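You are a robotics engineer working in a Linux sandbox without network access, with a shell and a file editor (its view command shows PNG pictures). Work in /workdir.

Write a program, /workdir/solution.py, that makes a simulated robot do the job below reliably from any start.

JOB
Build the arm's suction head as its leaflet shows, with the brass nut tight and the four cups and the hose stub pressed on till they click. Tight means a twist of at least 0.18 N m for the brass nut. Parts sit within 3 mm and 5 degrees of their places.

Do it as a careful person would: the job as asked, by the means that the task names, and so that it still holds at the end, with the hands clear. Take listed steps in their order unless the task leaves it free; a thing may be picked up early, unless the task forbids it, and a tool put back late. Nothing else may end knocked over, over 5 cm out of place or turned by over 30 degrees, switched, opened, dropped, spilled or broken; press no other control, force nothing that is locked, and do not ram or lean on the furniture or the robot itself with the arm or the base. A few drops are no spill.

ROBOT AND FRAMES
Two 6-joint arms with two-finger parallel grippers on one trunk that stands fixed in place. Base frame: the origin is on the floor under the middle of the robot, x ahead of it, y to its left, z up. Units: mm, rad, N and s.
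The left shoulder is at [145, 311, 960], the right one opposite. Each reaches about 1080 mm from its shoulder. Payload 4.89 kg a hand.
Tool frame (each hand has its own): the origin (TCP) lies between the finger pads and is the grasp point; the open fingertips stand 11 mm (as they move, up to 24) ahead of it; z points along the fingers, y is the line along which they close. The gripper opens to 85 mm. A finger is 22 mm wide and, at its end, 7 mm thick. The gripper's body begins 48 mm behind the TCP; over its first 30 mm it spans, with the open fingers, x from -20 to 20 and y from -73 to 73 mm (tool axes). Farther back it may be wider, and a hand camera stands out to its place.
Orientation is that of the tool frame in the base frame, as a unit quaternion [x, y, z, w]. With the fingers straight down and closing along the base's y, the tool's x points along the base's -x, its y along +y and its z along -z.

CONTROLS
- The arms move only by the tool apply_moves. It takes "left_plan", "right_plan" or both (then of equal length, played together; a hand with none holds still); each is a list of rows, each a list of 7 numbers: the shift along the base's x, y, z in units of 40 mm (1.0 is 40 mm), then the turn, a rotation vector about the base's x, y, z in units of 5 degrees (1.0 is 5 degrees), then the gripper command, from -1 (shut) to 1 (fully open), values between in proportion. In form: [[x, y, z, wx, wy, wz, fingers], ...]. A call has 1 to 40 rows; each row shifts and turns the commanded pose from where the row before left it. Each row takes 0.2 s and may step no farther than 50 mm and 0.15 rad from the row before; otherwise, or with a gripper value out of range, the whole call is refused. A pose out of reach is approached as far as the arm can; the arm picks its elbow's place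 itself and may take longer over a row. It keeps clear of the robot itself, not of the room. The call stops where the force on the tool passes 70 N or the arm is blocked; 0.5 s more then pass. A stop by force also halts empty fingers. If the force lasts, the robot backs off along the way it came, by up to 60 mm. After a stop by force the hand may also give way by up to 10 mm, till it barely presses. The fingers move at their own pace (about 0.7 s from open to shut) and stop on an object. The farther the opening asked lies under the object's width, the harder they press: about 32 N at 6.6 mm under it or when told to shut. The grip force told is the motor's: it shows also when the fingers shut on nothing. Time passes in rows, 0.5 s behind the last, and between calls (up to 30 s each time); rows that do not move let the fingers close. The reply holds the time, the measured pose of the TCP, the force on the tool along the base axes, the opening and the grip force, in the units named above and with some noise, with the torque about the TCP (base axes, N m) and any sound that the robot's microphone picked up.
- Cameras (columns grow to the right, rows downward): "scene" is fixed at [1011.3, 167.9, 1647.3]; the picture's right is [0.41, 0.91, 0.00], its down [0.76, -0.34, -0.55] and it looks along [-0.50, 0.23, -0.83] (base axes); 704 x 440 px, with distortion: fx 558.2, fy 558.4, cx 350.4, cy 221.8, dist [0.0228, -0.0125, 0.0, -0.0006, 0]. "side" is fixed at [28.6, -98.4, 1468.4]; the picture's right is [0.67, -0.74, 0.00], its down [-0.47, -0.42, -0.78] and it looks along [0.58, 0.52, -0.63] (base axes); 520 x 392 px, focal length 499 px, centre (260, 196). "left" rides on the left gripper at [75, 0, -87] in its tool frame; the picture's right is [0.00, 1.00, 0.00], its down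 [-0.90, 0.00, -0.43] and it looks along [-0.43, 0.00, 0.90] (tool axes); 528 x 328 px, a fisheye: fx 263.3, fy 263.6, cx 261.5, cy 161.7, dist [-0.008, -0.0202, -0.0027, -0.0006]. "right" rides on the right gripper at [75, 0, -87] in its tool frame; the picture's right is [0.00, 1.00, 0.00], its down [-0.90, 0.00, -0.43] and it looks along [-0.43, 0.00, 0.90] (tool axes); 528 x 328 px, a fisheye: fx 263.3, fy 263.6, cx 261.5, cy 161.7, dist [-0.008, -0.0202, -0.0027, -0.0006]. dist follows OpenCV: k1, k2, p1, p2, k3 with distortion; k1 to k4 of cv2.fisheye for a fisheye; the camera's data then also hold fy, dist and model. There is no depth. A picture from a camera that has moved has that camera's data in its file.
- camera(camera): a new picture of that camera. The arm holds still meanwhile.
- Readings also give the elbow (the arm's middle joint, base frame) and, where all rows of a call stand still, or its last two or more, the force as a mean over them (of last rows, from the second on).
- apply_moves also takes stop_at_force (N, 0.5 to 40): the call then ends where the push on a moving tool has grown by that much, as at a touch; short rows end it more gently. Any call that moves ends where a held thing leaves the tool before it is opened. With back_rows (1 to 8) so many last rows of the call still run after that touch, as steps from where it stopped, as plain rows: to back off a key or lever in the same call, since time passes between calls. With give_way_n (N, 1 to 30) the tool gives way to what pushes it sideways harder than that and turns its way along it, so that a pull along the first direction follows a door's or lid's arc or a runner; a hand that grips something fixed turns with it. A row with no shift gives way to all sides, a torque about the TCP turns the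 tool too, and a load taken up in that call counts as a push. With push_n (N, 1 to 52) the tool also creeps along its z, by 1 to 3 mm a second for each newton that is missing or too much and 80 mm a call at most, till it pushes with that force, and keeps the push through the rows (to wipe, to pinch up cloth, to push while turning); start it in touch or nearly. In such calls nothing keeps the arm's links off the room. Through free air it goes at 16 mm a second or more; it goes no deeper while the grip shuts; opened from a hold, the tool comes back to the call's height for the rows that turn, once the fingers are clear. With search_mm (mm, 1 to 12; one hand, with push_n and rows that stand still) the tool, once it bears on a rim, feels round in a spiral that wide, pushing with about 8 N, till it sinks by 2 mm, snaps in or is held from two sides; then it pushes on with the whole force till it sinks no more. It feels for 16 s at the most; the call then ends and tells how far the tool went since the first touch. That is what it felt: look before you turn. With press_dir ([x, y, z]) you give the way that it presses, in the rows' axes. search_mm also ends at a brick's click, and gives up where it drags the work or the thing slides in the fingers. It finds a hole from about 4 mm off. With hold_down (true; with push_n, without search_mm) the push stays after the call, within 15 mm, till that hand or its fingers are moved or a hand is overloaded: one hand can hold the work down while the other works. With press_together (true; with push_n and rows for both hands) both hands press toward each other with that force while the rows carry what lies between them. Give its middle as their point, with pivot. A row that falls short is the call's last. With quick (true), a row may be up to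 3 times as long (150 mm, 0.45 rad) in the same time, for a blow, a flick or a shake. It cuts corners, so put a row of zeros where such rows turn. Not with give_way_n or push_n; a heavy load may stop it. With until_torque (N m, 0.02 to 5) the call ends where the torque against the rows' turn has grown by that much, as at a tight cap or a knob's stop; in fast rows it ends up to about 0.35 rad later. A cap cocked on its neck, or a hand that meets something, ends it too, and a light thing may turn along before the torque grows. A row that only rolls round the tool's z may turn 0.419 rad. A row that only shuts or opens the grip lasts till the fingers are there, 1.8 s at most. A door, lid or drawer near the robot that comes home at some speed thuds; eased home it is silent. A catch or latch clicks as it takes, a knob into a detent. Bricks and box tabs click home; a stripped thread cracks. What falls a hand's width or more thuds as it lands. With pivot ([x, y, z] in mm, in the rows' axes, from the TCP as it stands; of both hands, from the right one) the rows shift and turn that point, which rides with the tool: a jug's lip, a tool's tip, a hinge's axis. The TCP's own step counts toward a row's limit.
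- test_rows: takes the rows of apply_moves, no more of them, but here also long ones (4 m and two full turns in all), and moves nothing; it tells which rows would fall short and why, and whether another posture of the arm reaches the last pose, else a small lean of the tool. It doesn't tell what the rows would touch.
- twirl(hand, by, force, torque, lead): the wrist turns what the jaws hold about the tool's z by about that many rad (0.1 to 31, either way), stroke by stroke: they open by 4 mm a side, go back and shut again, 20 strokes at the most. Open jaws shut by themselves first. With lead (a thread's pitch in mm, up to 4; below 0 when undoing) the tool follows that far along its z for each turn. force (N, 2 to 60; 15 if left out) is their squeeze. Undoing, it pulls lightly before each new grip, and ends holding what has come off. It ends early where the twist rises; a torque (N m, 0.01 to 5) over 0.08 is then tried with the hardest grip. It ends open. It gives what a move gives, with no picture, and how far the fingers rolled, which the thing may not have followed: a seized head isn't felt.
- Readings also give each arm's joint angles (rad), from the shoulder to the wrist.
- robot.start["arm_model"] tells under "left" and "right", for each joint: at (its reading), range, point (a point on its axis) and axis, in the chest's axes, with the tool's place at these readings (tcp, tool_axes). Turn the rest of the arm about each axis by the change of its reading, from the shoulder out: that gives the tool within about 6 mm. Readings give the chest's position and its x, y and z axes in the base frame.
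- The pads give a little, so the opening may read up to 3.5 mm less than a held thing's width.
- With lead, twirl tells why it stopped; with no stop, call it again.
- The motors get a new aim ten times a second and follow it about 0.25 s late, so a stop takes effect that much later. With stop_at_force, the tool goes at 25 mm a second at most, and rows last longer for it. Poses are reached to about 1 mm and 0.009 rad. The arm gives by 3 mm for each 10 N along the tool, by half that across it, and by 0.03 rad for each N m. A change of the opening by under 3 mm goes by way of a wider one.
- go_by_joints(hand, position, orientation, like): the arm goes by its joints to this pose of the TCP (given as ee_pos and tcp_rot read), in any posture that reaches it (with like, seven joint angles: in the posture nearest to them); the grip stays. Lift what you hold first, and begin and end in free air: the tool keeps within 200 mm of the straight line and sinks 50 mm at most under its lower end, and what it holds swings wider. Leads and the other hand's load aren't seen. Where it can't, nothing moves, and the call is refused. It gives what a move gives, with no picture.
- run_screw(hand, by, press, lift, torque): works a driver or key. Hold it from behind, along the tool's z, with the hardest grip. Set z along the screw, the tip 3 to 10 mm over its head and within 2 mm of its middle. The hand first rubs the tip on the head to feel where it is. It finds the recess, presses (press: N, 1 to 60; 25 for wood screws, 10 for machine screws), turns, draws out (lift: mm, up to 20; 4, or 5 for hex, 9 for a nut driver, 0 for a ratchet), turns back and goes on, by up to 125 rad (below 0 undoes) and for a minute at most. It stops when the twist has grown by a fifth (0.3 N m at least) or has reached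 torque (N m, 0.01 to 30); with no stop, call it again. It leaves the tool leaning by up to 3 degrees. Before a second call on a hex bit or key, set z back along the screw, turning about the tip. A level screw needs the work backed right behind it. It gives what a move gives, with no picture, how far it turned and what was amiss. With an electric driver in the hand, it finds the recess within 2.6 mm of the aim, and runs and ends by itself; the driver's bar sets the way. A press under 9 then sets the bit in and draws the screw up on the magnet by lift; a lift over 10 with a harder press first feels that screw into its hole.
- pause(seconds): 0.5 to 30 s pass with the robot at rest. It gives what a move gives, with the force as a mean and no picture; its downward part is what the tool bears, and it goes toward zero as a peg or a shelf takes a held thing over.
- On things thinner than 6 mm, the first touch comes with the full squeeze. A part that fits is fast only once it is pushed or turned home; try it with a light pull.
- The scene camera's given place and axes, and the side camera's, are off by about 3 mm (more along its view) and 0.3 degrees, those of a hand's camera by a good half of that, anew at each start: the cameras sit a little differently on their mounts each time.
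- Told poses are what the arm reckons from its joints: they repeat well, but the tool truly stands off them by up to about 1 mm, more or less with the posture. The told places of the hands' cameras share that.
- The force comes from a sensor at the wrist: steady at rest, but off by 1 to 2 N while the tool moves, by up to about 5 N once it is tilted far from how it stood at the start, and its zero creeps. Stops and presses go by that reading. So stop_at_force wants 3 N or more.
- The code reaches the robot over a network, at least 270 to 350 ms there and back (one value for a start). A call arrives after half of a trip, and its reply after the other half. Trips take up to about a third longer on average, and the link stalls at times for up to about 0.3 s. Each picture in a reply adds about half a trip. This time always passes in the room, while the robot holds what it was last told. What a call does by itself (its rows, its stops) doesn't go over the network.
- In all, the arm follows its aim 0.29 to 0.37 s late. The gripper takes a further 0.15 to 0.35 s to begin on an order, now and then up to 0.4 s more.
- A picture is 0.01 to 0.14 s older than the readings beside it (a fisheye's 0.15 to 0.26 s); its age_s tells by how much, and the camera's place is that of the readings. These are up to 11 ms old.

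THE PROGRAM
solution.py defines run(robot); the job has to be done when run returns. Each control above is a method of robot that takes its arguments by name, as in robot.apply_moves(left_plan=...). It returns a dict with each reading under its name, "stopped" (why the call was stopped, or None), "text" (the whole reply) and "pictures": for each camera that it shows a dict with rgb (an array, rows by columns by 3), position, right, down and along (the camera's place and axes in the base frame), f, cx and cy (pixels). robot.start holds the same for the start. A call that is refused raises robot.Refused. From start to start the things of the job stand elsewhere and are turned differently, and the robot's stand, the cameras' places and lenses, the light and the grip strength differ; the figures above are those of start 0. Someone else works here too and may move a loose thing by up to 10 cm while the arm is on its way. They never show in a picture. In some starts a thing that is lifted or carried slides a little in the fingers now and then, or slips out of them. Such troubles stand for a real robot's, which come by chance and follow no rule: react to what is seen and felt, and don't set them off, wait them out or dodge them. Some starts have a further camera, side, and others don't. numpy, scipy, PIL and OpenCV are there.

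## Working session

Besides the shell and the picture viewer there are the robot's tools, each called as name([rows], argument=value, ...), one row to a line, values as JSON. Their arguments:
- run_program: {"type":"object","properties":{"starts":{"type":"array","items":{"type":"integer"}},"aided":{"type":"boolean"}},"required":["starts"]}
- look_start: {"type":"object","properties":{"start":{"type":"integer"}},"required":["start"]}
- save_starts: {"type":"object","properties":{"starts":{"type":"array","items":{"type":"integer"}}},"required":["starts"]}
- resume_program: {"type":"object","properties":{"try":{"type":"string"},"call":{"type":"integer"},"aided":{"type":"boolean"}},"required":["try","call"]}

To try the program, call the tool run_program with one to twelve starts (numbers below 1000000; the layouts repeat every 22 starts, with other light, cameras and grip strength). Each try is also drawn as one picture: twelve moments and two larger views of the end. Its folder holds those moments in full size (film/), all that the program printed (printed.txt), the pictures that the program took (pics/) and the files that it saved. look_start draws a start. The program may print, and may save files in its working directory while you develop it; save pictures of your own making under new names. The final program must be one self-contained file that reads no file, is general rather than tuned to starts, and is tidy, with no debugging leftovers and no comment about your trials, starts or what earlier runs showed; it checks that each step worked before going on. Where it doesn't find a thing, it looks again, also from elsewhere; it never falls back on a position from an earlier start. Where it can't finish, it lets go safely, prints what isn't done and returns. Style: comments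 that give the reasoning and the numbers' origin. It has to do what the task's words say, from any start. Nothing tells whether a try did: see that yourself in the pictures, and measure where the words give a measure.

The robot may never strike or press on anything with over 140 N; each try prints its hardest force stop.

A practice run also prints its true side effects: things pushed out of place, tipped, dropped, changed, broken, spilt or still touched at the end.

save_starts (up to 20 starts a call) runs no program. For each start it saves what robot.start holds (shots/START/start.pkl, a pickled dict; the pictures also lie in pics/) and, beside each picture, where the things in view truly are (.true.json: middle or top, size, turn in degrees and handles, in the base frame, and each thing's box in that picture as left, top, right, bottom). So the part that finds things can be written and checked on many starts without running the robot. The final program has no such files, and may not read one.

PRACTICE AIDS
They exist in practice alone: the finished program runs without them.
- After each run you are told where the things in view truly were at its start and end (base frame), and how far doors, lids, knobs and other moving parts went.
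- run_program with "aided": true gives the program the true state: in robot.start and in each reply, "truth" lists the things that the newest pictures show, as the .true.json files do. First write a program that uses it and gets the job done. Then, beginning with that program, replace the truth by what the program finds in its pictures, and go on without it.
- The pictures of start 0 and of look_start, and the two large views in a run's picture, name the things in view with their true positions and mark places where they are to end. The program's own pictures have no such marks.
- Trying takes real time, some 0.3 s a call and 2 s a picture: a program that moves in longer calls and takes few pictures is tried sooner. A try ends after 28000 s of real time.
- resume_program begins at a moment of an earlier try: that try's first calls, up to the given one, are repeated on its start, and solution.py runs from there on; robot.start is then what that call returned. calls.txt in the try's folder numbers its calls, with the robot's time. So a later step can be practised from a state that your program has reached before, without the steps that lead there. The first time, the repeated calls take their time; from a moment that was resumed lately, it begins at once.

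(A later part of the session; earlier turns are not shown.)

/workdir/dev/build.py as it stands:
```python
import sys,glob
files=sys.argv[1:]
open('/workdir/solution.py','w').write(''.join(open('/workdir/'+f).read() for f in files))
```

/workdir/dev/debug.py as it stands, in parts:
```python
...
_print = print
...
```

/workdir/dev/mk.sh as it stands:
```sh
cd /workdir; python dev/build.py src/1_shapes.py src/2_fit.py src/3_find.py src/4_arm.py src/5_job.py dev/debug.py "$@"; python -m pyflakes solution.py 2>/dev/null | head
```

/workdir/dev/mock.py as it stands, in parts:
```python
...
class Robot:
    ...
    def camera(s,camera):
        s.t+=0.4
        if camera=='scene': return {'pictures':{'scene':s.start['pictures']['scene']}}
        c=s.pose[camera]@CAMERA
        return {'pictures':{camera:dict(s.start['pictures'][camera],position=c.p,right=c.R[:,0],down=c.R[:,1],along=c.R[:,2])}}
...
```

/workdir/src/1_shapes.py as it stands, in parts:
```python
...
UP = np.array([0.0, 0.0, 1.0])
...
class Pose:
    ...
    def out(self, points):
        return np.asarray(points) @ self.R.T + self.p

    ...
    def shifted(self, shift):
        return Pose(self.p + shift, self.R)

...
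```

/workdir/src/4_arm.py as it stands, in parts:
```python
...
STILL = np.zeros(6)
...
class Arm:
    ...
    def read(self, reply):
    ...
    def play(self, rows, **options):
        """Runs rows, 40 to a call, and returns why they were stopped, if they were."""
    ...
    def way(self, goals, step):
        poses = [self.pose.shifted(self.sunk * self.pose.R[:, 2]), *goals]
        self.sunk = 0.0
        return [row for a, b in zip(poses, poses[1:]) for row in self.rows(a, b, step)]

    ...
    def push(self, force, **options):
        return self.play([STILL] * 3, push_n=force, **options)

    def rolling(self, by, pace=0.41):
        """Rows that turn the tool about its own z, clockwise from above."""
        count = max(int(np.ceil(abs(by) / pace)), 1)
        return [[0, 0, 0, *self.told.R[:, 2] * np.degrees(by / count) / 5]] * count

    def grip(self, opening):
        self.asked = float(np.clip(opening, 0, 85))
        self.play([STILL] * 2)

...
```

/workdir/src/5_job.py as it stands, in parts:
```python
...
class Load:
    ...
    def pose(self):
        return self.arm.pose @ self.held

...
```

run_program(starts=[0,1,2,12])

```text
start 0: the program ran to its end; ended at 100 s after 52 calls; force stops 0; side effects: none; picture: runs/026_start0/film.png
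truly, at the start (base frame, mm): head body middle [522.0, 460.0, 787.0], turned 92.0 degrees; impeller middle [703.0, 461.0, 754.0], turned 33.0 degrees; pleated filter middle [791.0, 464.0, 752.0], turned -141.0 degrees; seal ring middle [413.0, 452.0, 744.0], turned 1.0 degrees; filter cover middle [685.0, 586.0, 754.0], turned 51.0 degrees; nozzle cross middle [316.0, 596.0, 750.0], turned -95.0 degrees; light ring middle [629.0, 352.0, 745.0], turned 165.0 degrees; brass nut middle [787.0, 375.0, 747.0], turned 80.0 degrees; suction cup middle [495.0, 351.0, 754.0], turned 9.0 degrees; suction cup middle [324.0, 381.0, 754.0], turned -80.0 degrees; suction cup middle [758.0, 593.0, 754.0], turned -58.0 degrees; suction cup middle [576.0, 577.0, 754.0], turned -73.0 degrees; hose stub middle [796.0, 663.0, 764.0], turned -29.0 degrees
truly, at the end (base frame, mm): head body middle [522.0, 460.0, 787.0], turned 92.0 degrees; impeller middle [703.0, 461.0, 754.0], turned 33.0 degrees; pleated filter middle [791.0, 464.0, 752.0], turned -141.0 degrees; seal ring middle [413.0, 452.0, 744.0], turned 1.0 degrees; filter cover middle [685.0, 586.0, 754.0], turned 51.0 degrees; nozzle cross middle [316.0, 596.0, 750.0], turned -95.0 degrees; light ring middle [629.0, 352.0, 745.0], turned 165.0 degrees; brass nut middle [788.0, 376.0, 747.0], turned 75.0 degrees; suction cup middle [495.0, 351.0, 754.0], turned 9.0 degrees; suction cup middle [324.0, 381.0, 754.0], turned -80.0 degrees; suction cup middle [758.0, 593.0, 754.0], turned -58.0 degrees; suction cup middle [576.0, 577.0, 754.0], turned -73.0 degrees; hose stub middle [796.0, 663.0, 764.0], turned -29.0 degrees
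first w28.3 ff32.0: 10N 0.2 14N 0.5 17N 1.4 19N 5.4 w28.1 ff31.6
regrip w28.1 ff31.5: 12N 0.1 14N 0.1 16N 1.4 18N 5.1 w28.1 ff31.7
pause w28.8 ff31.9: 13N 0.1 14N 0.1 17N 1.1 17N 5.6 w28.8 ff32.1
deep w28.8 ff31.8: 12N 0.0 14N 0.0 16N 1.0 22N 3.1 w28.8 ff31.5
high w28.8 ff31.6: 13N 0.1 14N 0.1 16N 1.2 16N 5.8 w28.8 ff31.7
asked20 w28.8 ff25.6: 12N 0.0 13N 0.7 14N 3.7 w28.8 ff25.5
The suction head is built.

start 1: the program ran to its end; ended at 88 s after 47 calls; force stops 0; side effects: none; picture: runs/026_start1/film.png
truly, at the start (base frame, mm): head body middle [933.0, -125.0, 787.0], turned 46.0 degrees; impeller middle [472.0, -15.0, 754.0], turned -138.0 degrees; pleated filter middle [636.0, -233.0, 752.0], turned 82.0 degrees; seal ring middle [720.0, -184.0, 744.0], turned 146.0 degrees; filter cover middle [705.0, 21.0, 754.0], turned -109.0 degrees; nozzle cross middle [665.0, 166.0, 750.0], turned -157.0 degrees; light ring middle [757.0, -273.0, 745.0], turned 120.0 degrees; brass nut middle [819.0, -184.0, 747.0], turned 118.0 degrees; suction cup middle [569.0, 6.0, 754.0], turned -53.0 degrees; suction cup middle [808.0, -355.0, 754.0], turned 162.0 degrees; suction cup middle [759.0, -73.0, 754.0], turned -10.0 degrees; suction cup middle [539.0, -153.0, 754.0], turned -12.0 degrees; hose stub middle [860.0, -2.0, 764.0], turned -67.0 degrees; suction head leaflet middle [959.0, 160.0, 873.0], turned -45.0 degrees
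truly, at the end (base frame, mm): head body middle [933.0, -125.0, 787.0], turned 46.0 degrees; impeller middle [472.0, -15.0, 754.0], turned -138.0 degrees; pleated filter middle [636.0, -233.0, 752.0], turned 82.0 degrees; seal ring middle [720.0, -184.0, 744.0], turned 146.0 degrees; filter cover middle [705.0, 21.0, 754.0], turned -109.0 degrees; nozzle cross middle [665.0, 166.0, 750.0], turned -157.0 degrees; light ring middle [757.0, -273.0, 745.0], turned 120.0 degrees; brass nut middle [820.0, -184.0, 747.0], turned 124.0 degrees; suction cup middle [569.0, 6.0, 754.0], turned -53.0 degrees; suction cup middle [808.0, -355.0, 754.0], turned 162.0 degrees; suction cup middle [759.0, -73.0, 754.0], turned -10.0 degrees; suction cup middle [539.0, -153.0, 754.0], turned -12.0 degrees; hose stub middle [860.0, -2.0, 764.0], turned -67.0 degrees
first w28.8 ff24.8: 10N 0.4 11N 1.9 11N 6.6 w28.8 ff24.9
regrip w28.8 ff25.2: 10N 0.8 11N 2.3 10N 7.2 w28.8 ff24.5
pause w28.3 ff24.5: 8N 2.4 12N 3.1 w28.1 ff24.8
deep w28.1 ff24.3: 12N 0.0 13N 0.2 15N 2.6 24N 2.7 w28.1 ff24.4
high w28.1 ff25.1: 11N 0.4 12N 1.7 14N 4.6 w28.1 ff24.7
asked20 w28.1 ff24.0: 10N 0.3 13N 1.7 14N 4.1 w28.1 ff24.4
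The suction head is built.

start 2: the program ran to its end; ended at 93 s after 47 calls; force stops 0; side effects: none; picture: runs/026_start2/film.png
truly, at the start (base frame, mm): head body middle [793.0, -41.0, 787.0], turned 53.0 degrees; impeller middle [700.0, 63.0, 754.0], turned 48.0 degrees; pleated filter middle [929.0, -77.0, 752.0], turned 8.0 degrees; seal ring middle [441.0, -69.0, 744.0], turned 123.0 degrees; filter cover middle [709.0, 169.0, 754.0], turned 131.0 degrees; nozzle cross middle [555.0, 149.0, 750.0], turned 51.0 degrees; light ring middle [625.0, -209.0, 745.0], turned 89.0 degrees; brass nut middle [673.0, -65.0, 747.0], turned 111.0 degrees; suction cup middle [741.0, -197.0, 754.0], turned -27.0 degrees; suction cup middle [621.0, -26.0, 754.0], turned -152.0 degrees; suction cup middle [618.0, 213.0, 754.0], turned -165.0 degrees; suction cup middle [874.0, -210.0, 754.0], turned 74.0 degrees; hose stub middle [765.0, 141.0, 764.0], turned 128.0 degrees; suction head leaflet middle [928.0, 196.0, 873.0], turned -46.0 degrees; yellow heat sink middle [856.0, -293.0, 748.0], turned -45.0 degrees; blue driver module middle [897.0, -334.0, 751.0], turned -45.0 degrees
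truly, at the end (base frame, mm): head body middle [793.0, -41.0, 787.0], turned 53.0 degrees; impeller middle [700.0, 63.0, 754.0], turned 48.0 degrees; pleated filter middle [929.0, -77.0, 752.0], turned 8.0 degrees; seal ring middle [441.0, -69.0, 744.0], turned 123.0 degrees; filter cover middle [709.0, 169.0, 754.0], turned 131.0 degrees; nozzle cross middle [555.0, 149.0, 750.0], turned 51.0 degrees; light ring middle [625.0, -209.0, 745.0], turned 89.0 degrees; brass nut middle [674.0, -64.0, 747.0], turned 103.0 degrees; suction cup middle [741.0, -197.0, 754.0], turned -27.0 degrees; suction cup middle [621.0, -26.0, 754.0], turned -152.0 degrees; suction cup middle [618.0, 213.0, 754.0], turned -165.0 degrees; suction cup middle [874.0, -210.0, 754.0], turned 74.0 degrees; hose stub middle [765.0, 141.0, 764.0], turned 128.0 degrees
first w28.4 ff25.5: 10N 0.5 10N 2.5 13N 5.6 w28.0 ff25.6
regrip w28.0 ff25.9: 9N 0.9 13N 1.7 15N 3.9 w28.0 ff26.0
pause w28.8 ff25.8: 10N 0.6 12N 1.9 14N 4.7 w28.8 ff25.7
deep w28.8 ff26.1: 10N 0.6 11N 2.7 19N 2.8 26N 2.8 w28.8 ff25.9
high w28.8 ff26.0: 10N 1.1 11N 2.5 13N 6.1 w28.8 ff25.7
asked20 w28.8 ff20.9: 7N 1.9 9N 4.7 w28.8 ff21.2
The suction head is built.

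start 12: the program ran to its end; ended at 105 s after 53 calls; force stops 0; side effects: none; picture: runs/026_start12/film.png
truly, at the start (base frame, mm): head body middle [677.0, 556.0, 787.0], turned -96.0 degrees; impeller middle [482.0, 446.0, 754.0], turned 62.0 degrees; pleated filter middle [478.0, 574.0, 752.0], turned -113.0 degrees; seal ring middle [368.0, 427.0, 744.0], turned -128.0 degrees; filter cover middle [568.0, 407.0, 754.0], turned -179.0 degrees; nozzle cross middle [374.0, 614.0, 750.0], turned -101.0 degrees; light ring middle [793.0, 602.0, 745.0], turned 113.0 degrees; brass nut middle [718.0, 395.0, 747.0], turned -60.0 degrees; suction cup middle [770.0, 358.0, 754.0], turned 134.0 degrees; suction cup middle [616.0, 288.0, 754.0], turned -48.0 degrees; suction cup middle [631.0, 431.0, 754.0], turned -115.0 degrees; suction cup middle [542.0, 616.0, 754.0], turned -21.0 degrees; hose stub middle [782.0, 520.0, 764.0], turned 68.0 degrees; suction head leaflet middle [712.0, 779.0, 873.0], turned 1.0 degrees
truly, at the end (base frame, mm): head body middle [677.0, 556.0, 787.0], turned -96.0 degrees; impeller middle [482.0, 446.0, 754.0], turned 62.0 degrees; pleated filter middle [478.0, 574.0, 752.0], turned -113.0 degrees; seal ring middle [368.0, 427.0, 744.0], turned -128.0 degrees; filter cover middle [568.0, 407.0, 754.0], turned -179.0 degrees; nozzle cross middle [374.0, 614.0, 750.0], turned -101.0 degrees; light ring middle [793.0, 602.0, 745.0], turned 113.0 degrees; brass nut middle [719.0, 394.0, 747.0], turned -57.0 degrees; suction cup middle [770.0, 358.0, 754.0], turned 134.0 degrees; suction cup middle [616.0, 288.0, 754.0], turned -48.0 degrees; suction cup middle [631.0, 431.0, 754.0], turned -115.0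 degrees; suction cup middle [542.0, 616.0, 754.0], turned -21.0 degrees; hose stub middle [782.0, 520.0, 764.0], turned 68.0 degrees
first w28.8 ff40.9: 12N 0.0 14N 0.0 18N 0.1 21N 2.1 w28.8 ff40.9
regrip w28.8 ff40.7: 14N 0.0 14N 0.0 18N 0.0 21N 1.8 w28.8 ff40.5
pause w28.4 ff40.6: 13N 0.1 13N 0.1 17N 0.1 21N 1.1 w28.1 ff40.9
deep w28.1 ff41.1: 11N 0.0 14N 0.0 18N 0.1 22N 1.4 w28.1 ff41.0
high w28.1 ff40.5: 11N 0.0 15N 0.0 17N 0.0 22N 1.1 w28.1 ff40.9
asked20 w28.1 ff39.7: 10N 0.0 14N 0.0 18N 0.0 21N 1.6 w28.1 ff40.2
The suction head is built.
```

```bash
cd /workdir; cat > dev/nut2.py <<'E'

def run(robot):
    robot.start.setdefault('arm_model', {'left': {'point': [[60, 420, 0]]}, 'right': {'point': [[60, -420, 0]]}})
    arm = Arm(robot, 'right'); arm.asked = 37; out = []
    def truth(tag):
        T = robot.camera(camera='right')['truth']; T = T['things'] if isinstance(T, dict) else T
        out.append(tag + ' ' + ' '.join(f"{o['name'][-5:]} {o['yaw']:.0f}" for o in T if o['name'] in ('head body', 'brass nut', 'light ring', 'nozzle cross')))
    def regrip(z, joint, to=0):
        arm.grip(37); arm.play(arm.way([arm.pose.shifted((z - arm.pose.p[2]) * UP)], 45) + arm.rolling(arm.last_joint - joint)); arm.grip(to)
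    def steps(push, n, by):
        row = ''; j = arm.last_joint
        for _ in range(n):
            arm.play(arm.rolling(by, 0.04), push_n=push)
            row += f' | {j - arm.last_joint:.2f} T{arm.twist:.2f} F{arm.force[2]:.0f} z{arm.pose.p[2] - 850:.1f} w{arm.opening}' + (' ' + arm.reply['text'].split('heard')[1][:20] if 'heard' in arm.reply['text'] else '')
        out.append(row)
    truth('start')
    regrip(855.7, -2); arm.push(5); steps(5, 6, 0.04); truth('push 5')
    regrip(855.7, -2); arm.push(9); steps(9, 8, 0.04); truth('push 9')
    regrip(855.7, -2); arm.push(11); steps(11, 8, 0.04); truth('push 11')
    regrip(851, -2, 31); arm.push(24); steps(24, 4, 0.04); truth('drag 24')
    regrip(851, -2, 31); arm.push(24, hold_down=True); arm.asked = 0; arm.play([STILL] * 5, push_n=24); steps(24, 18, 0.04); truth('ring 24')
    _print('\n'.join(out))
E
sh dev/mk.sh dev/nut2.py
```

```text
(no output)
```

resume_program(try="025_start2", call=196, aided=true)

```text
start 2: the program ran to its end; ended at 481 s after 71 calls; force stops 0; side effects: head light is still touched; head nut is still touched; picture: runs/027_start2/film.png
truly, at the start (base frame, mm): head body middle [793.0, -41.0, 787.0], turned 53.0 degrees; impeller middle [700.0, 63.0, 754.0], turned 48.0 degrees; pleated filter middle [929.0, -77.0, 752.0], turned 8.0 degrees; seal ring middle [441.0, -69.0, 744.0], turned 123.0 degrees; filter cover middle [709.0, 169.0, 754.0], turned 131.0 degrees; nozzle cross middle [555.0, 149.0, 750.0], turned 51.0 degrees; light ring middle [625.0, -209.0, 745.0], turned 89.0 degrees; brass nut middle [673.0, -65.0, 747.0], turned 111.0 degrees; suction cup middle [741.0, -197.0, 754.0], turned -27.0 degrees; suction cup middle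 [621.0, -26.0, 754.0], turned -152.0 degrees; suction cup middle [618.0, 213.0, 754.0], turned -165.0 degrees; suction cup middle [874.0, -210.0, 754.0], turned 74.0 degrees; hose stub middle [765.0, 141.0, 764.0], turned 128.0 degrees; suction head leaflet middle [928.0, 196.0, 873.0], turned -46.0 degrees; yellow heat sink middle [856.0, -293.0, 748.0], turned -45.0 degrees; blue driver module middle [897.0, -334.0, 751.0], turned -45.0 degrees
truly, at the end (base frame, mm): head body middle [802.0, -47.0, 787.0], turned 14.0 degrees; impeller middle [789.0, -51.0, 764.0], turned 26.0 degrees; pleated filter middle [790.0, -50.0, 790.0], turned -82.0 degrees; seal ring middle [789.0, -50.0, 774.0], turned 114.0 degrees; filter cover middle [789.0, -51.0, 792.0], turned 75.0 degrees; nozzle cross middle [789.0, -50.0, 816.0], turned 5.0 degrees; light ring middle [789.0, -50.0, 819.0], turned -25.0 degrees; brass nut middle [789.0, -50.0, 833.0], turned 89.0 degrees; suction cup middle [741.0, -197.0, 754.0], turned -27.0 degrees; suction cup middle [621.0, -26.0, 754.0], turned -152.0 degrees; suction cup middle [618.0, 213.0, 754.0], turned -165.0 degrees; suction cup middle [874.0, -210.0, 754.0], turned 74.0 degrees; hose stub middle [845.0, -36.0, 774.0], turned -119.0 degrees; purple heat sink middle [957.0, -191.0, 748.0], turned -45.0 degrees; red heat sink middle [907.0, -242.0, 748.0], turned -45.0 degrees; blue heat sink middle [1008.0, -140.0, 748.0], turned -45.0 degrees
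start  body 52 cross 54  ring 24 s nut 141
 | 0.04 T0.16 F5 z5.4 w28.8 | 0.08 T0.16 F5 z5.3 w28.8 | 0.12 T0.07 F5 z5.1 w28.8 | 0.16 T0.09 F6 z4.9 w28.8 | 0.19 T0.13 F4 z4.8 w28.8 | 0.24 T0.09 F4 z4.6 w28.8
push 5  body 47 cross 49  ring 19 s nut 135
 | 0.03 T0.20 F9 z7.8 w28.8 | 0.07 T0.16 F8 z7.2 w28.8 | 0.11 T0.16 F9 z6.8 w28.8 | 0.15 T0.14 F8 z6.5 w28.8 | 0.20 T0.12 F9 z5.9 w28.8 | 0.24 T0.08 F7 z5.5 w28.8 | 0.27 T0.06 F9 z5.1 w28.8 | 0.31 T0.03 F8 z4.3 w28.8
push 9  body 47 cross 47  ring 18 s nut 133
 | 0.04 T0.18 F9 z3.8 w28.8 | 0.08 T0.11 F11 z3.4 w28.8 | 0.11 T0.16 F9 z2.6 w28.8 | 0.16 T0.12 F10 z2.3 w28.8 | 0.20 T0.09 F9 z1.4 w28.8 | 0.24 T0.09 F9 z0.5 w28.8 | 0.28 T0.09 F8 z-0.3 w28.8 | 0.31 T0.13 F9 z-0.7 w28.8
push 11  body 46 cross 46  ring 15 s nut 131
 | 0.04 T0.28 F23 z-1.1 w30.0 | 0.07 T0.29 F23 z-1.1 w30.4 | 0.11 T0.30 F24 z-1.1 w30.4 | 0.15 T0.26 F23 z-1.1 w30.4
drag 24  body 45 cross 44  ring 14 s nut 129
 | 0.03 T0.36 F24 z-0.9 w28.0 | 0.06 T0.39 F24 z-0.9 w28.0 | 0.11 T0.43 F25 z-0.6 w28.0 | 0.15 T0.39 F23 z-0.7 w28.0 | 0.19 T0.41 F24 z-0.7 w28.0 | 0.22 T0.43 F23 z-0.7 w28.0 | 0.27 T0.40 F23 z-0.7 w28.0 | 0.31 T0.40 F24 z-0.9 w28.0 | 0.35 T0.38 F23 z-0.9 w28.0 | 0.38 T0.40 F23 z-0.9 w28.0 | 0.43 T0.43 F24 z-0.9 w28.0 | 0.46 T0.42 F25 z-0.9 w28.0 | 0.50 T0.43 F25 z-0.9 w28.0 | 0.55 T0.44 F24 z-0.9 w28.0 | 0.58 T0.46 F24 z-0.9 w28.0 | 0.62 T0.44 F25 z-0.9 w28.0 | 0.66 T0.45 F24 z-0.9 w28.0 | 0.71 T0.44 F24 z-0.9 w28.0
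ring 24  body 14 cross 5  ring -25 s nut 89
```

```bash
cd /workdir; python - <<'E'
s=open('dev/nut2.py').read()
a=s.index("    truth('start')")
s=s[:a]+'''    truth('start'); j0 = arm.last_joint
    def twist(push, T, joint, z=856.5):
        regrip(z, joint); w = arm.opening; arm.push(push); F, z1, T0 = arm.force[2], arm.pose.p[2], arm.twist; j = arm.last_joint
        r = arm.play(arm.rolling(0.32, 0.04), push_n=push, until_torque=T)
        out.append(f'push {push} T {T} j {np.degrees(joint - j0):.0f} w {w} F {F} T0 {T0} z {z1 - z:.1f} -> {str(r)[:17]} turned {np.degrees(j - arm.last_joint):.1f} z {arm.pose.p[2] - z:.1f} T {arm.twist} F {arm.force[2]} w {arm.opening}')
        truth('   ')
    twist(11.5, 0.22, j0 + np.pi / 2)
    twist(11.5, 0.22, arm.last_joint)
    twist(11.5, 0.25, arm.last_joint)
    twist(11.5, 0.28, arm.last_joint)
    j0 = arm.last_joint; row = ''
    for k in range(10):
        regrip(856.5, j0 + np.radians(5 * k)); row += f' {np.degrees(arm.last_joint - j0):.0f}:{arm.opening}'
    out.append(row); truth('scan')
    _print('\\n'.join(out))
'''
open('dev/nut2.py','w').write(s)
E
sh dev/mk.sh dev/nut2.py
```

```text
(no output)
```

resume_program(try="025_start2", call=196, aided=true)

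```text
start 2: the program ran to its end; ended at 479 s after 56 calls; force stops 0; side effects: head nut is still touched; picture: runs/028_start2/film.png
truly, at the start (base frame, mm): head body middle [793.0, -41.0, 787.0], turned 53.0 degrees; impeller middle [700.0, 63.0, 754.0], turned 48.0 degrees; pleated filter middle [929.0, -77.0, 752.0], turned 8.0 degrees; seal ring middle [441.0, -69.0, 744.0], turned 123.0 degrees; filter cover middle [709.0, 169.0, 754.0], turned 131.0 degrees; nozzle cross middle [555.0, 149.0, 750.0], turned 51.0 degrees; light ring middle [625.0, -209.0, 745.0], turned 89.0 degrees; brass nut middle [673.0, -65.0, 747.0], turned 111.0 degrees; suction cup middle [741.0, -197.0, 754.0], turned -27.0 degrees; suction cup middle [621.0, -26.0, 754.0], turned -152.0 degrees; suction cup middle [618.0, 213.0, 754.0], turned -165.0 degrees; suction cup middle [874.0, -210.0, 754.0], turned 74.0 degrees; hose stub middle [765.0, 141.0, 764.0], turned 128.0 degrees; suction head leaflet middle [928.0, 196.0, 873.0], turned -46.0 degrees; yellow heat sink middle [856.0, -293.0, 748.0], turned -45.0 degrees; blue driver module middle [897.0, -334.0, 751.0], turned -45.0 degrees
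truly, at the end (base frame, mm): head body middle [797.0, -42.0, 787.0], turned 34.0 degrees; seal ring middle [786.0, -49.0, 774.0], turned 137.0 degrees; filter cover middle [786.0, -50.0, 792.0], turned 104.0 degrees; nozzle cross middle [786.0, -49.0, 816.0], turned 34.0 degrees; light ring middle [787.0, -49.0, 819.0], turned 4.0 degrees; brass nut middle [786.0, -49.0, 833.0], turned 119.0 degrees; suction cup middle [741.0, -197.0, 754.0], turned -27.0 degrees; suction cup middle [621.0, -26.0, 754.0], turned -152.0 degrees; suction cup middle [618.0, 213.0, 754.0], turned -165.0 degrees; suction cup middle [874.0, -210.0, 754.0], turned 74.0 degrees; hose stub middle [834.0, -17.0, 774.0], turned -100.0 degrees; purple heat sink middle [957.0, -191.0, 748.0], turned -45.0 degrees; red heat sink middle [907.0, -242.0, 748.0], turned -45.0 degrees; blue heat sink middle [1008.0, -140.0, 748.0], turned -45.0 degrees; yellow heat sink middle [856.0, -293.0, 748.0], turned -45.0 degrees; suction head leaflet middle [928.0, 196.0, 873.0], turned -46.0 degrees
start  body 52 cross 54  ring 24 s nut 141
push 11.5 T 0.22 j 90 w 28.0 F 12.1 T0 0.01 z -0.8 -> stopped in row 3  turned 4.9 z -1.7 T -0.08 F 0.1 w 28.0
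     body 49 cross 50  ring 21 s nut 137
push 11.5 T 0.22 j 85 w 28.4 F 12.0 T0 0.07 z -0.1 -> None turned 18.1 z -4.5 T 0.11 F 10.6 w 28.8
     body 44 cross 45  ring 15 s nut 130
push 11.5 T 0.25 j 67 w 28.8 F 12.0 T0 0.03 z -2.7 -> None turned 18.0 z -7.3 T 0.17 F 8.1 w 28.0
     body 41 cross 42  ring 13 s nut 128
push 11.5 T 0.28 j 49 w 28.0 F 12.5 T0 -0.03 z -1.4 -> None turned 18.1 z -4.8 T 0.17 F 10.1 w 28.8
     body 34 cross 34  ring 4 s nut 119
 -0:28.8 5:28.4 10:28.0 15:28.8 20:28.8 25:28.8 30:28.8 35:28.4 40:28.0 45:28.8
scan  body 34 cross 34  ring 4 s nut 119
```

```bash
cd /workdir; for s in 1 5 13 8; do echo "-- $s"; sed -n '/===== impeller/,/===== pleated/p' runs/025_start$s/log.txt | grep -E 'placed|gap|close' | cut -c1-120 | head -9; done; echo; grep -h -B1 -A0 SLID runs/025_*/log.txt | grep -v '^--' | cut -c1-140
```

```text
-- 1
    close [472.37 -16.39 740.  ] yaw -0.0 tilt 0.0 share 0.85/47
    gap -0.2
    placed [623.92 -80.55 754.89] yaw 81.7 tilt 3.1 share 0.76/34 [-0.11 -0.02  4.89]
    placed [623.95 -80.6  753.16] yaw 81.7 tilt 2.2 share 0.79/33 [-0.06 -0.05  3.16]
    close [622.41 -80.15 753.16] yaw 81.7 tilt 0.0 share 0.61/36
    gap 3.06
    placed [623.43 -80.19 756.31] yaw 81.6 tilt 3.4 share 0.74/34 [-0.13  0.01  6.31]
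    placed [623.31 -80.21 756.31] yaw 81.6 tilt 3.4 share 0.76/34 [-0.13  0.02  6.31]
    close [620.9  -79.59 756.31] yaw 81.6 tilt 0.0 share 0.71/35
-- 5
    close [776.83 167.6  740.  ] yaw 0.0 tilt 0.0 share 0.72/47
    gap -0.13
    placed [763.    30.06 756.05] yaw -89.3 tilt 4.4 share 0.79/34 [-0.17 -0.01  6.05]
    placed [763.1   30.06 752.69] yaw -89.2 tilt 2.3 share 0.82/33 [-0.08 -0.01  2.69]
    close [761.56  30.19 752.69] yaw -89.2 tilt 0.0 share 0.68/37
    gap 2.69
    placed [762.5   29.55 754.35] yaw -88.6 tilt 3.3 share 0.74/34 [-0.11 -0.05  4.35]
    placed [762.5   29.56 754.33] yaw -88.6 tilt 3.2 share 0.76/34 [-0.11 -0.03  4.33]
    close [759.93  28.66 754.33] yaw -88.6 tilt 0.0 share 0.86/36
-- 13
    close [683.12  35.53 740.  ] yaw -0.0 tilt 0.0 share 0.87/47
    gap 0.25
    placed [590.8   72.92 753.58] yaw -52.1 tilt 3.7 share 0.74/34 [-0.06  0.12  3.58]
    placed [591.02  72.8  754.22] yaw -52.1 tilt 3.8 share 0.68/34 [-0.07  0.11  4.22]
    close [589.26  74.97 754.22] yaw -52.1 tilt 0.0 share 0.75/36
    gap 3.92
    gap 3.92
    gap 0.12
    placed [588.25  73.08 753.79] yaw -47.4 tilt 3.5 share 0.76/34 [-0.11  0.08  3.79]
-- 8
    close [ 730.4  -418.03  740.  ] yaw -0.0 tilt 0.0 share 0.85/47
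    gap -0.11
    placed [ 629.74 -270.53  754.66] yaw -86.6 tilt 3.0 share 0.91/34 [-0.11  0.    4.66]
    placed [ 629.69 -270.51  756.35] yaw -86.7 tilt 4.1 share 0.91/35 [-0.15  0.01  6.35]
    close [ 626.62 -271.12  756.35] yaw -86.7 tilt 0.0 share 0.85/34
    gap 6.25
    gap 6.25
    gap 5.25
    gap 5.25

    held [592.01  71.11 798.25] yaw -52.4 tilt 0.3 share 0.35/81 [ 0.22 -1.41  0.  ]
    SLID [589.83  71.79 801.04] yaw -52.2 tilt 1.3 share 0.89/82 [-1.96 -0.73  2.79] [ 0.84 -1.47 -2.92]
    held [700.06 -57.08 798.36] yaw 75.0 tilt 0.2 share 0.33/60 [-2.61 -1.62  0.  ]
    SLID [702.49 -56.09 796.62] yaw 75.0 tilt 0.1 share 0.45/56 [-0.17 -0.63 -1.74] [-0.23  0.06  0.77]
    held [677.8  -81.81 798.34] yaw 59.9 tilt 0.1 share 0.34/58 [-2.34 -2.16  0.  ]
    SLID [679.57 -80.33 797.65] yaw 59.9 tilt 0.8 share 0.52/60 [-0.57 -0.67 -0.68] [-0.11 -0.09 -0.23]
    held [678.33 -81.78 797.8 ] yaw 97.3 tilt 0.5 share 0.26/38 [-1.21 -1.67  0.  ]
    SLID [680.33 -81.31 788.5 ] yaw 97.3 tilt 2.6 share 0.50/40 [ 0.79 -1.2  -9.3 ] [-0.45 -0.12  0.44]
    held [680.43 -79.68 797.4 ] yaw 0.0 tilt 0.5 share 0.46/99 [0.11 0.08 0.  ]
    SLID [679.86 -79.2  799.26] yaw 0.1 tilt 0.2 share 0.81/98 [-0.46  0.55  1.86] [ 1.07  0.39 -2.14]
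    held [726.87 -37.96 843.41] yaw -10.5 tilt 0.3 share 0.49/110 [ 0.1   0.56 -0.  ]
    SLID [727.05 -37.84 843.02] yaw -10.3 tilt 1.0 share 0.60/110 [ 0.28  0.68 -0.39] [ 0.3   0.14 -0.84]
    held [727.58 -77.61 841.24] yaw 85.1 tilt 0.2 share 0.22/55 [2.67 2.   0.  ]
    SLID [727.75 -77.56 838.72] yaw 85.2 tilt 2.6 share 0.35/54 [ 2.84  2.05 -2.52] [ 0.27 -0.36 -0.51]
    held [697.82  64.76 852.14] yaw 82.5 tilt 0.5 share 0.35/52 [2.24 1.06 0.  ]
    SLID [696.93  65.37 852.15] yaw 82.4 tilt 0.4 share 0.50/54 [1.35 1.67 0.01] [ 0.27 -0.36 -0.51]
    held [648.91  81.74 797.74] yaw 82.4 tilt 0.3 share 0.29/55 [0.65 1.8  0.  ]
    SLID [648.95  80.67 798.39] yaw 82.4 tilt 3.1 share 0.34/56 [0.7  0.73 0.65] [ 0.27 -0.36 -0.51]
    held [561.01  62.16 851.43] yaw 90.0 tilt 0.3 share 0.36/59 [ 1.97 -2.31  0.  ]
    SLID [558.66  63.05 841.95] yaw 90.0 tilt 4.6 share 0.36/67 [-0.38 -1.42 -9.48] [ 0.42 -0.44 -0.4 ]
    held [553.21  71.13 851.95] yaw -89.8 tilt 0.2 share 0.61/36 [ 0.74 -0.75 -0.  ]
    SLID [553.74  72.27 849.68] yaw -89.8 tilt 3.2 share 0.78/36 [ 1.27  0.39 -2.27] [-0.64  0.42 -1.81]
    held [ 679.35 -191.55  852.14] yaw -44.7 tilt 0.4 share 0.47/38 [ 0.01  0.7  -0.  ]
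    SLID [ 681.41 -192.83  847.16] yaw -44.7 tilt 2.7 share 0.76/38 [ 2.07 -0.58 -4.98] [ 0.05 -0.29 -0.41]
    held [648.93 108.53 852.01] yaw 60.1 tilt 0.0 share 0.33/58 [ 1.27 -2.78  0.  ]
    SLID [648.56 110.05 851.34] yaw 60.0 tilt 1.9 share 0.33/57 [ 0.9  -1.26 -0.67] [-0.12  0.13  0.27]
```

```bash
cd /workdir; sed -n '/PRINT.*sticks 8/,$p' runs/025_start4/log.txt | cut -c1-150 | head -24;  echo; grep -B24 'PRINT.*sticks 8' runs/025_start4/log.txt | grep -E 'shot|held|gripped'| cut -c1-150; echo; grep -B24 'PRINT.*sticks 8' runs/025_start11/log.txt | grep -E 'shot|held|gripped|head'| cut -c1-150; grep -B8 'PRINT.*filter is not in' runs/025_start18/log.txt | cut -c1-140
```

```text
    PRINT Trying again: the suction cup sticks 8 mm above its seat.
#244 t=483 r n=4  p=[726.4, -84.0, 884.6] y=-132 F=[-0.7, 0.3, 0.0] T=-0.02 w=19.6 
    set down [696.  64. 740.] room 15.0
#245 t=485 r n=6  p=[695.2, 63.4, 884.6] y=-135 F=[-0.6, -0.2, 0.2] T=-0.01 w=19.6 
#246 shot 71 right ['suction cup [698.0, 66.0, 861.0] -156.0']
    held [697.82  64.76 852.14] yaw 82.5 tilt 0.5 share 0.35/52 [2.24 1.06 0.  ]
    SLID [696.93  65.37 852.15] yaw 82.4 tilt 0.4 share 0.50/54 [1.35 1.67 0.01] [ 0.27 -0.36 -0.51]
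#247 t=487 r n=2  p=[695.2, 63.4, 826.4] y=-135 F=[-0.9, -0.1, 0.8] T=0.01 w=19.6 
#248 t=490 r n=8 {'stop_at_force': 5} p=[695.1, 63.4, 780.3] y=-135 F=[-0.5, 0.4, 1.6] T=0.01 w=19.6 stopped in row 8 (right hand): the force on the t
    touched at [695.38285424  63.66199126 747.84281694]
    PRINT Trying another spot: the suction cup did not come down on bare bench.
#249 t=493 r n=6  p=[695.1, 63.5, 884.5] y=-135 F=[-0.5, 0.6, 0.0] T=-0.01 w=19.6 
    set down [648.  80. 740.] room 15.0
#250 t=495 r n=6  p=[648.0, 79.9, 830.5] y=-135 F=[-0.4, -0.1, 0.7] T=0.01 w=19.6 
#251 shot 72 right ['suction cup [650.0, 81.0, 808.0] -155.0']
    held [648.91  81.74 797.74] yaw 82.4 tilt 0.3 share 0.29/55 [0.65 1.8  0.  ]
    SLID [648.95  80.67 798.39] yaw 82.4 tilt 3.1 share 0.34/56 [0.7  0.73 0.65] [ 0.27 -0.36 -0.51]
#252 t=497 r n=1  p=[648.0, 79.8, 826.6] y=-135 F=[-0.3, -0.1, 0.6] T=0.02 w=19.6 
#253 t=500 r n=8 {'stop_at_force': 5} p=[648.0, 79.9, 779.0] y=-135 F=[-0.5, 0.1, 1.6] T=0.0 w=19.6 stopped in row 8 (right hand): the force on the to
    touched at [648.32845834  79.92443093 746.24396358]
#254 t=502 r n=2  p=[647.9, 79.9, 779.0] y=-135 F=[-0.3, 0.5, 0.3] T=0.01 w=27.3 
#255 t=504 r n=6  p=[647.7, 79.8, 876.7] y=-135 F=[-0.5, 0.4, 0.3] T=0.0 w=27.3 
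#256 t=506 r n=3  p=[647.7, 79.8, 876.7] y=-135 F=[-0.6, 0.3, -0.1] T=0.0 w=27.3 
#257 t=508 r n=3  p=[647.7, 79.8, 876.7] y=-135 F=[-0.8, 0.2, 0.0] T=0.0 w=27.3 

#233 shot 68 right 
    gripped [641.96 147.63 740.  ] yaw 0.0 tilt 0.0 share 0.81/59
#235 shot 69 right ['suction cup [719.0, -85.0, 849.0] -148.0']
#237 shot 70 right ['suction cup [720.0, -85.0, 838.0] -148.0']
    held [727.58 -77.61 841.24] yaw 85.1 tilt 0.2 share 0.22/55 [2.67 2.   0.  ]

#254 shot 70 right 
    gripped [557.46  45.01 740.  ] yaw 0.0 tilt 0.0 share 0.76/58
#256 shot 71 right ['suction cup [705.0, -336.0, 866.0] -147.0']
    head [ 718.47 -294.58  740.  ] yaw -110.0 tilt 0.0 share 0.57/70
#258 shot 72 right ['suction cup [704.0, -335.0, 847.0] -147.0']
    held [ 703.55 -334.9   832.72] yaw 114.6 tilt 0.1 share 0.64/56 [0.15 0.16 0.  ]
    head [ 718.44 -294.46  740.  ] yaw -109.3 tilt 0.0 share 0.70/73
    seen pleated filter 0.97 [876.92 -45.69 740.  ] yaw 0.0 tilt 0.0 share 0.92/111
#88 t=150 l n=18  p=[837.2, -22.5, 920.9] y=-178 F=[0.3, 0.5, -0.3] T=-0.02 w=56.4 
#89 shot 32 left 
    close [877.11 -45.49 740.  ] yaw 0.0 tilt 0.0 share 0.91/111
#90 t=154 l n=20 {'stop_at_force': 5} p=[846.5, -29.0, 876.0] y=-178 F=[-0.8, 0.0, 0.9] T=-0.01 w=56.4 
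#91 t=156 l n=2  p=[846.8, -28.9, 876.1] y=-178 F=[-0.6, 0.6, 0.5] T=0.0 w=0.0 
#92 shot 33 left 
    gripped [877.18 -45.82 740.  ] yaw 0.0 tilt 0.0 share 0.92/92
    PRINT Trying again: the pleated filter is not in the fingers.
```

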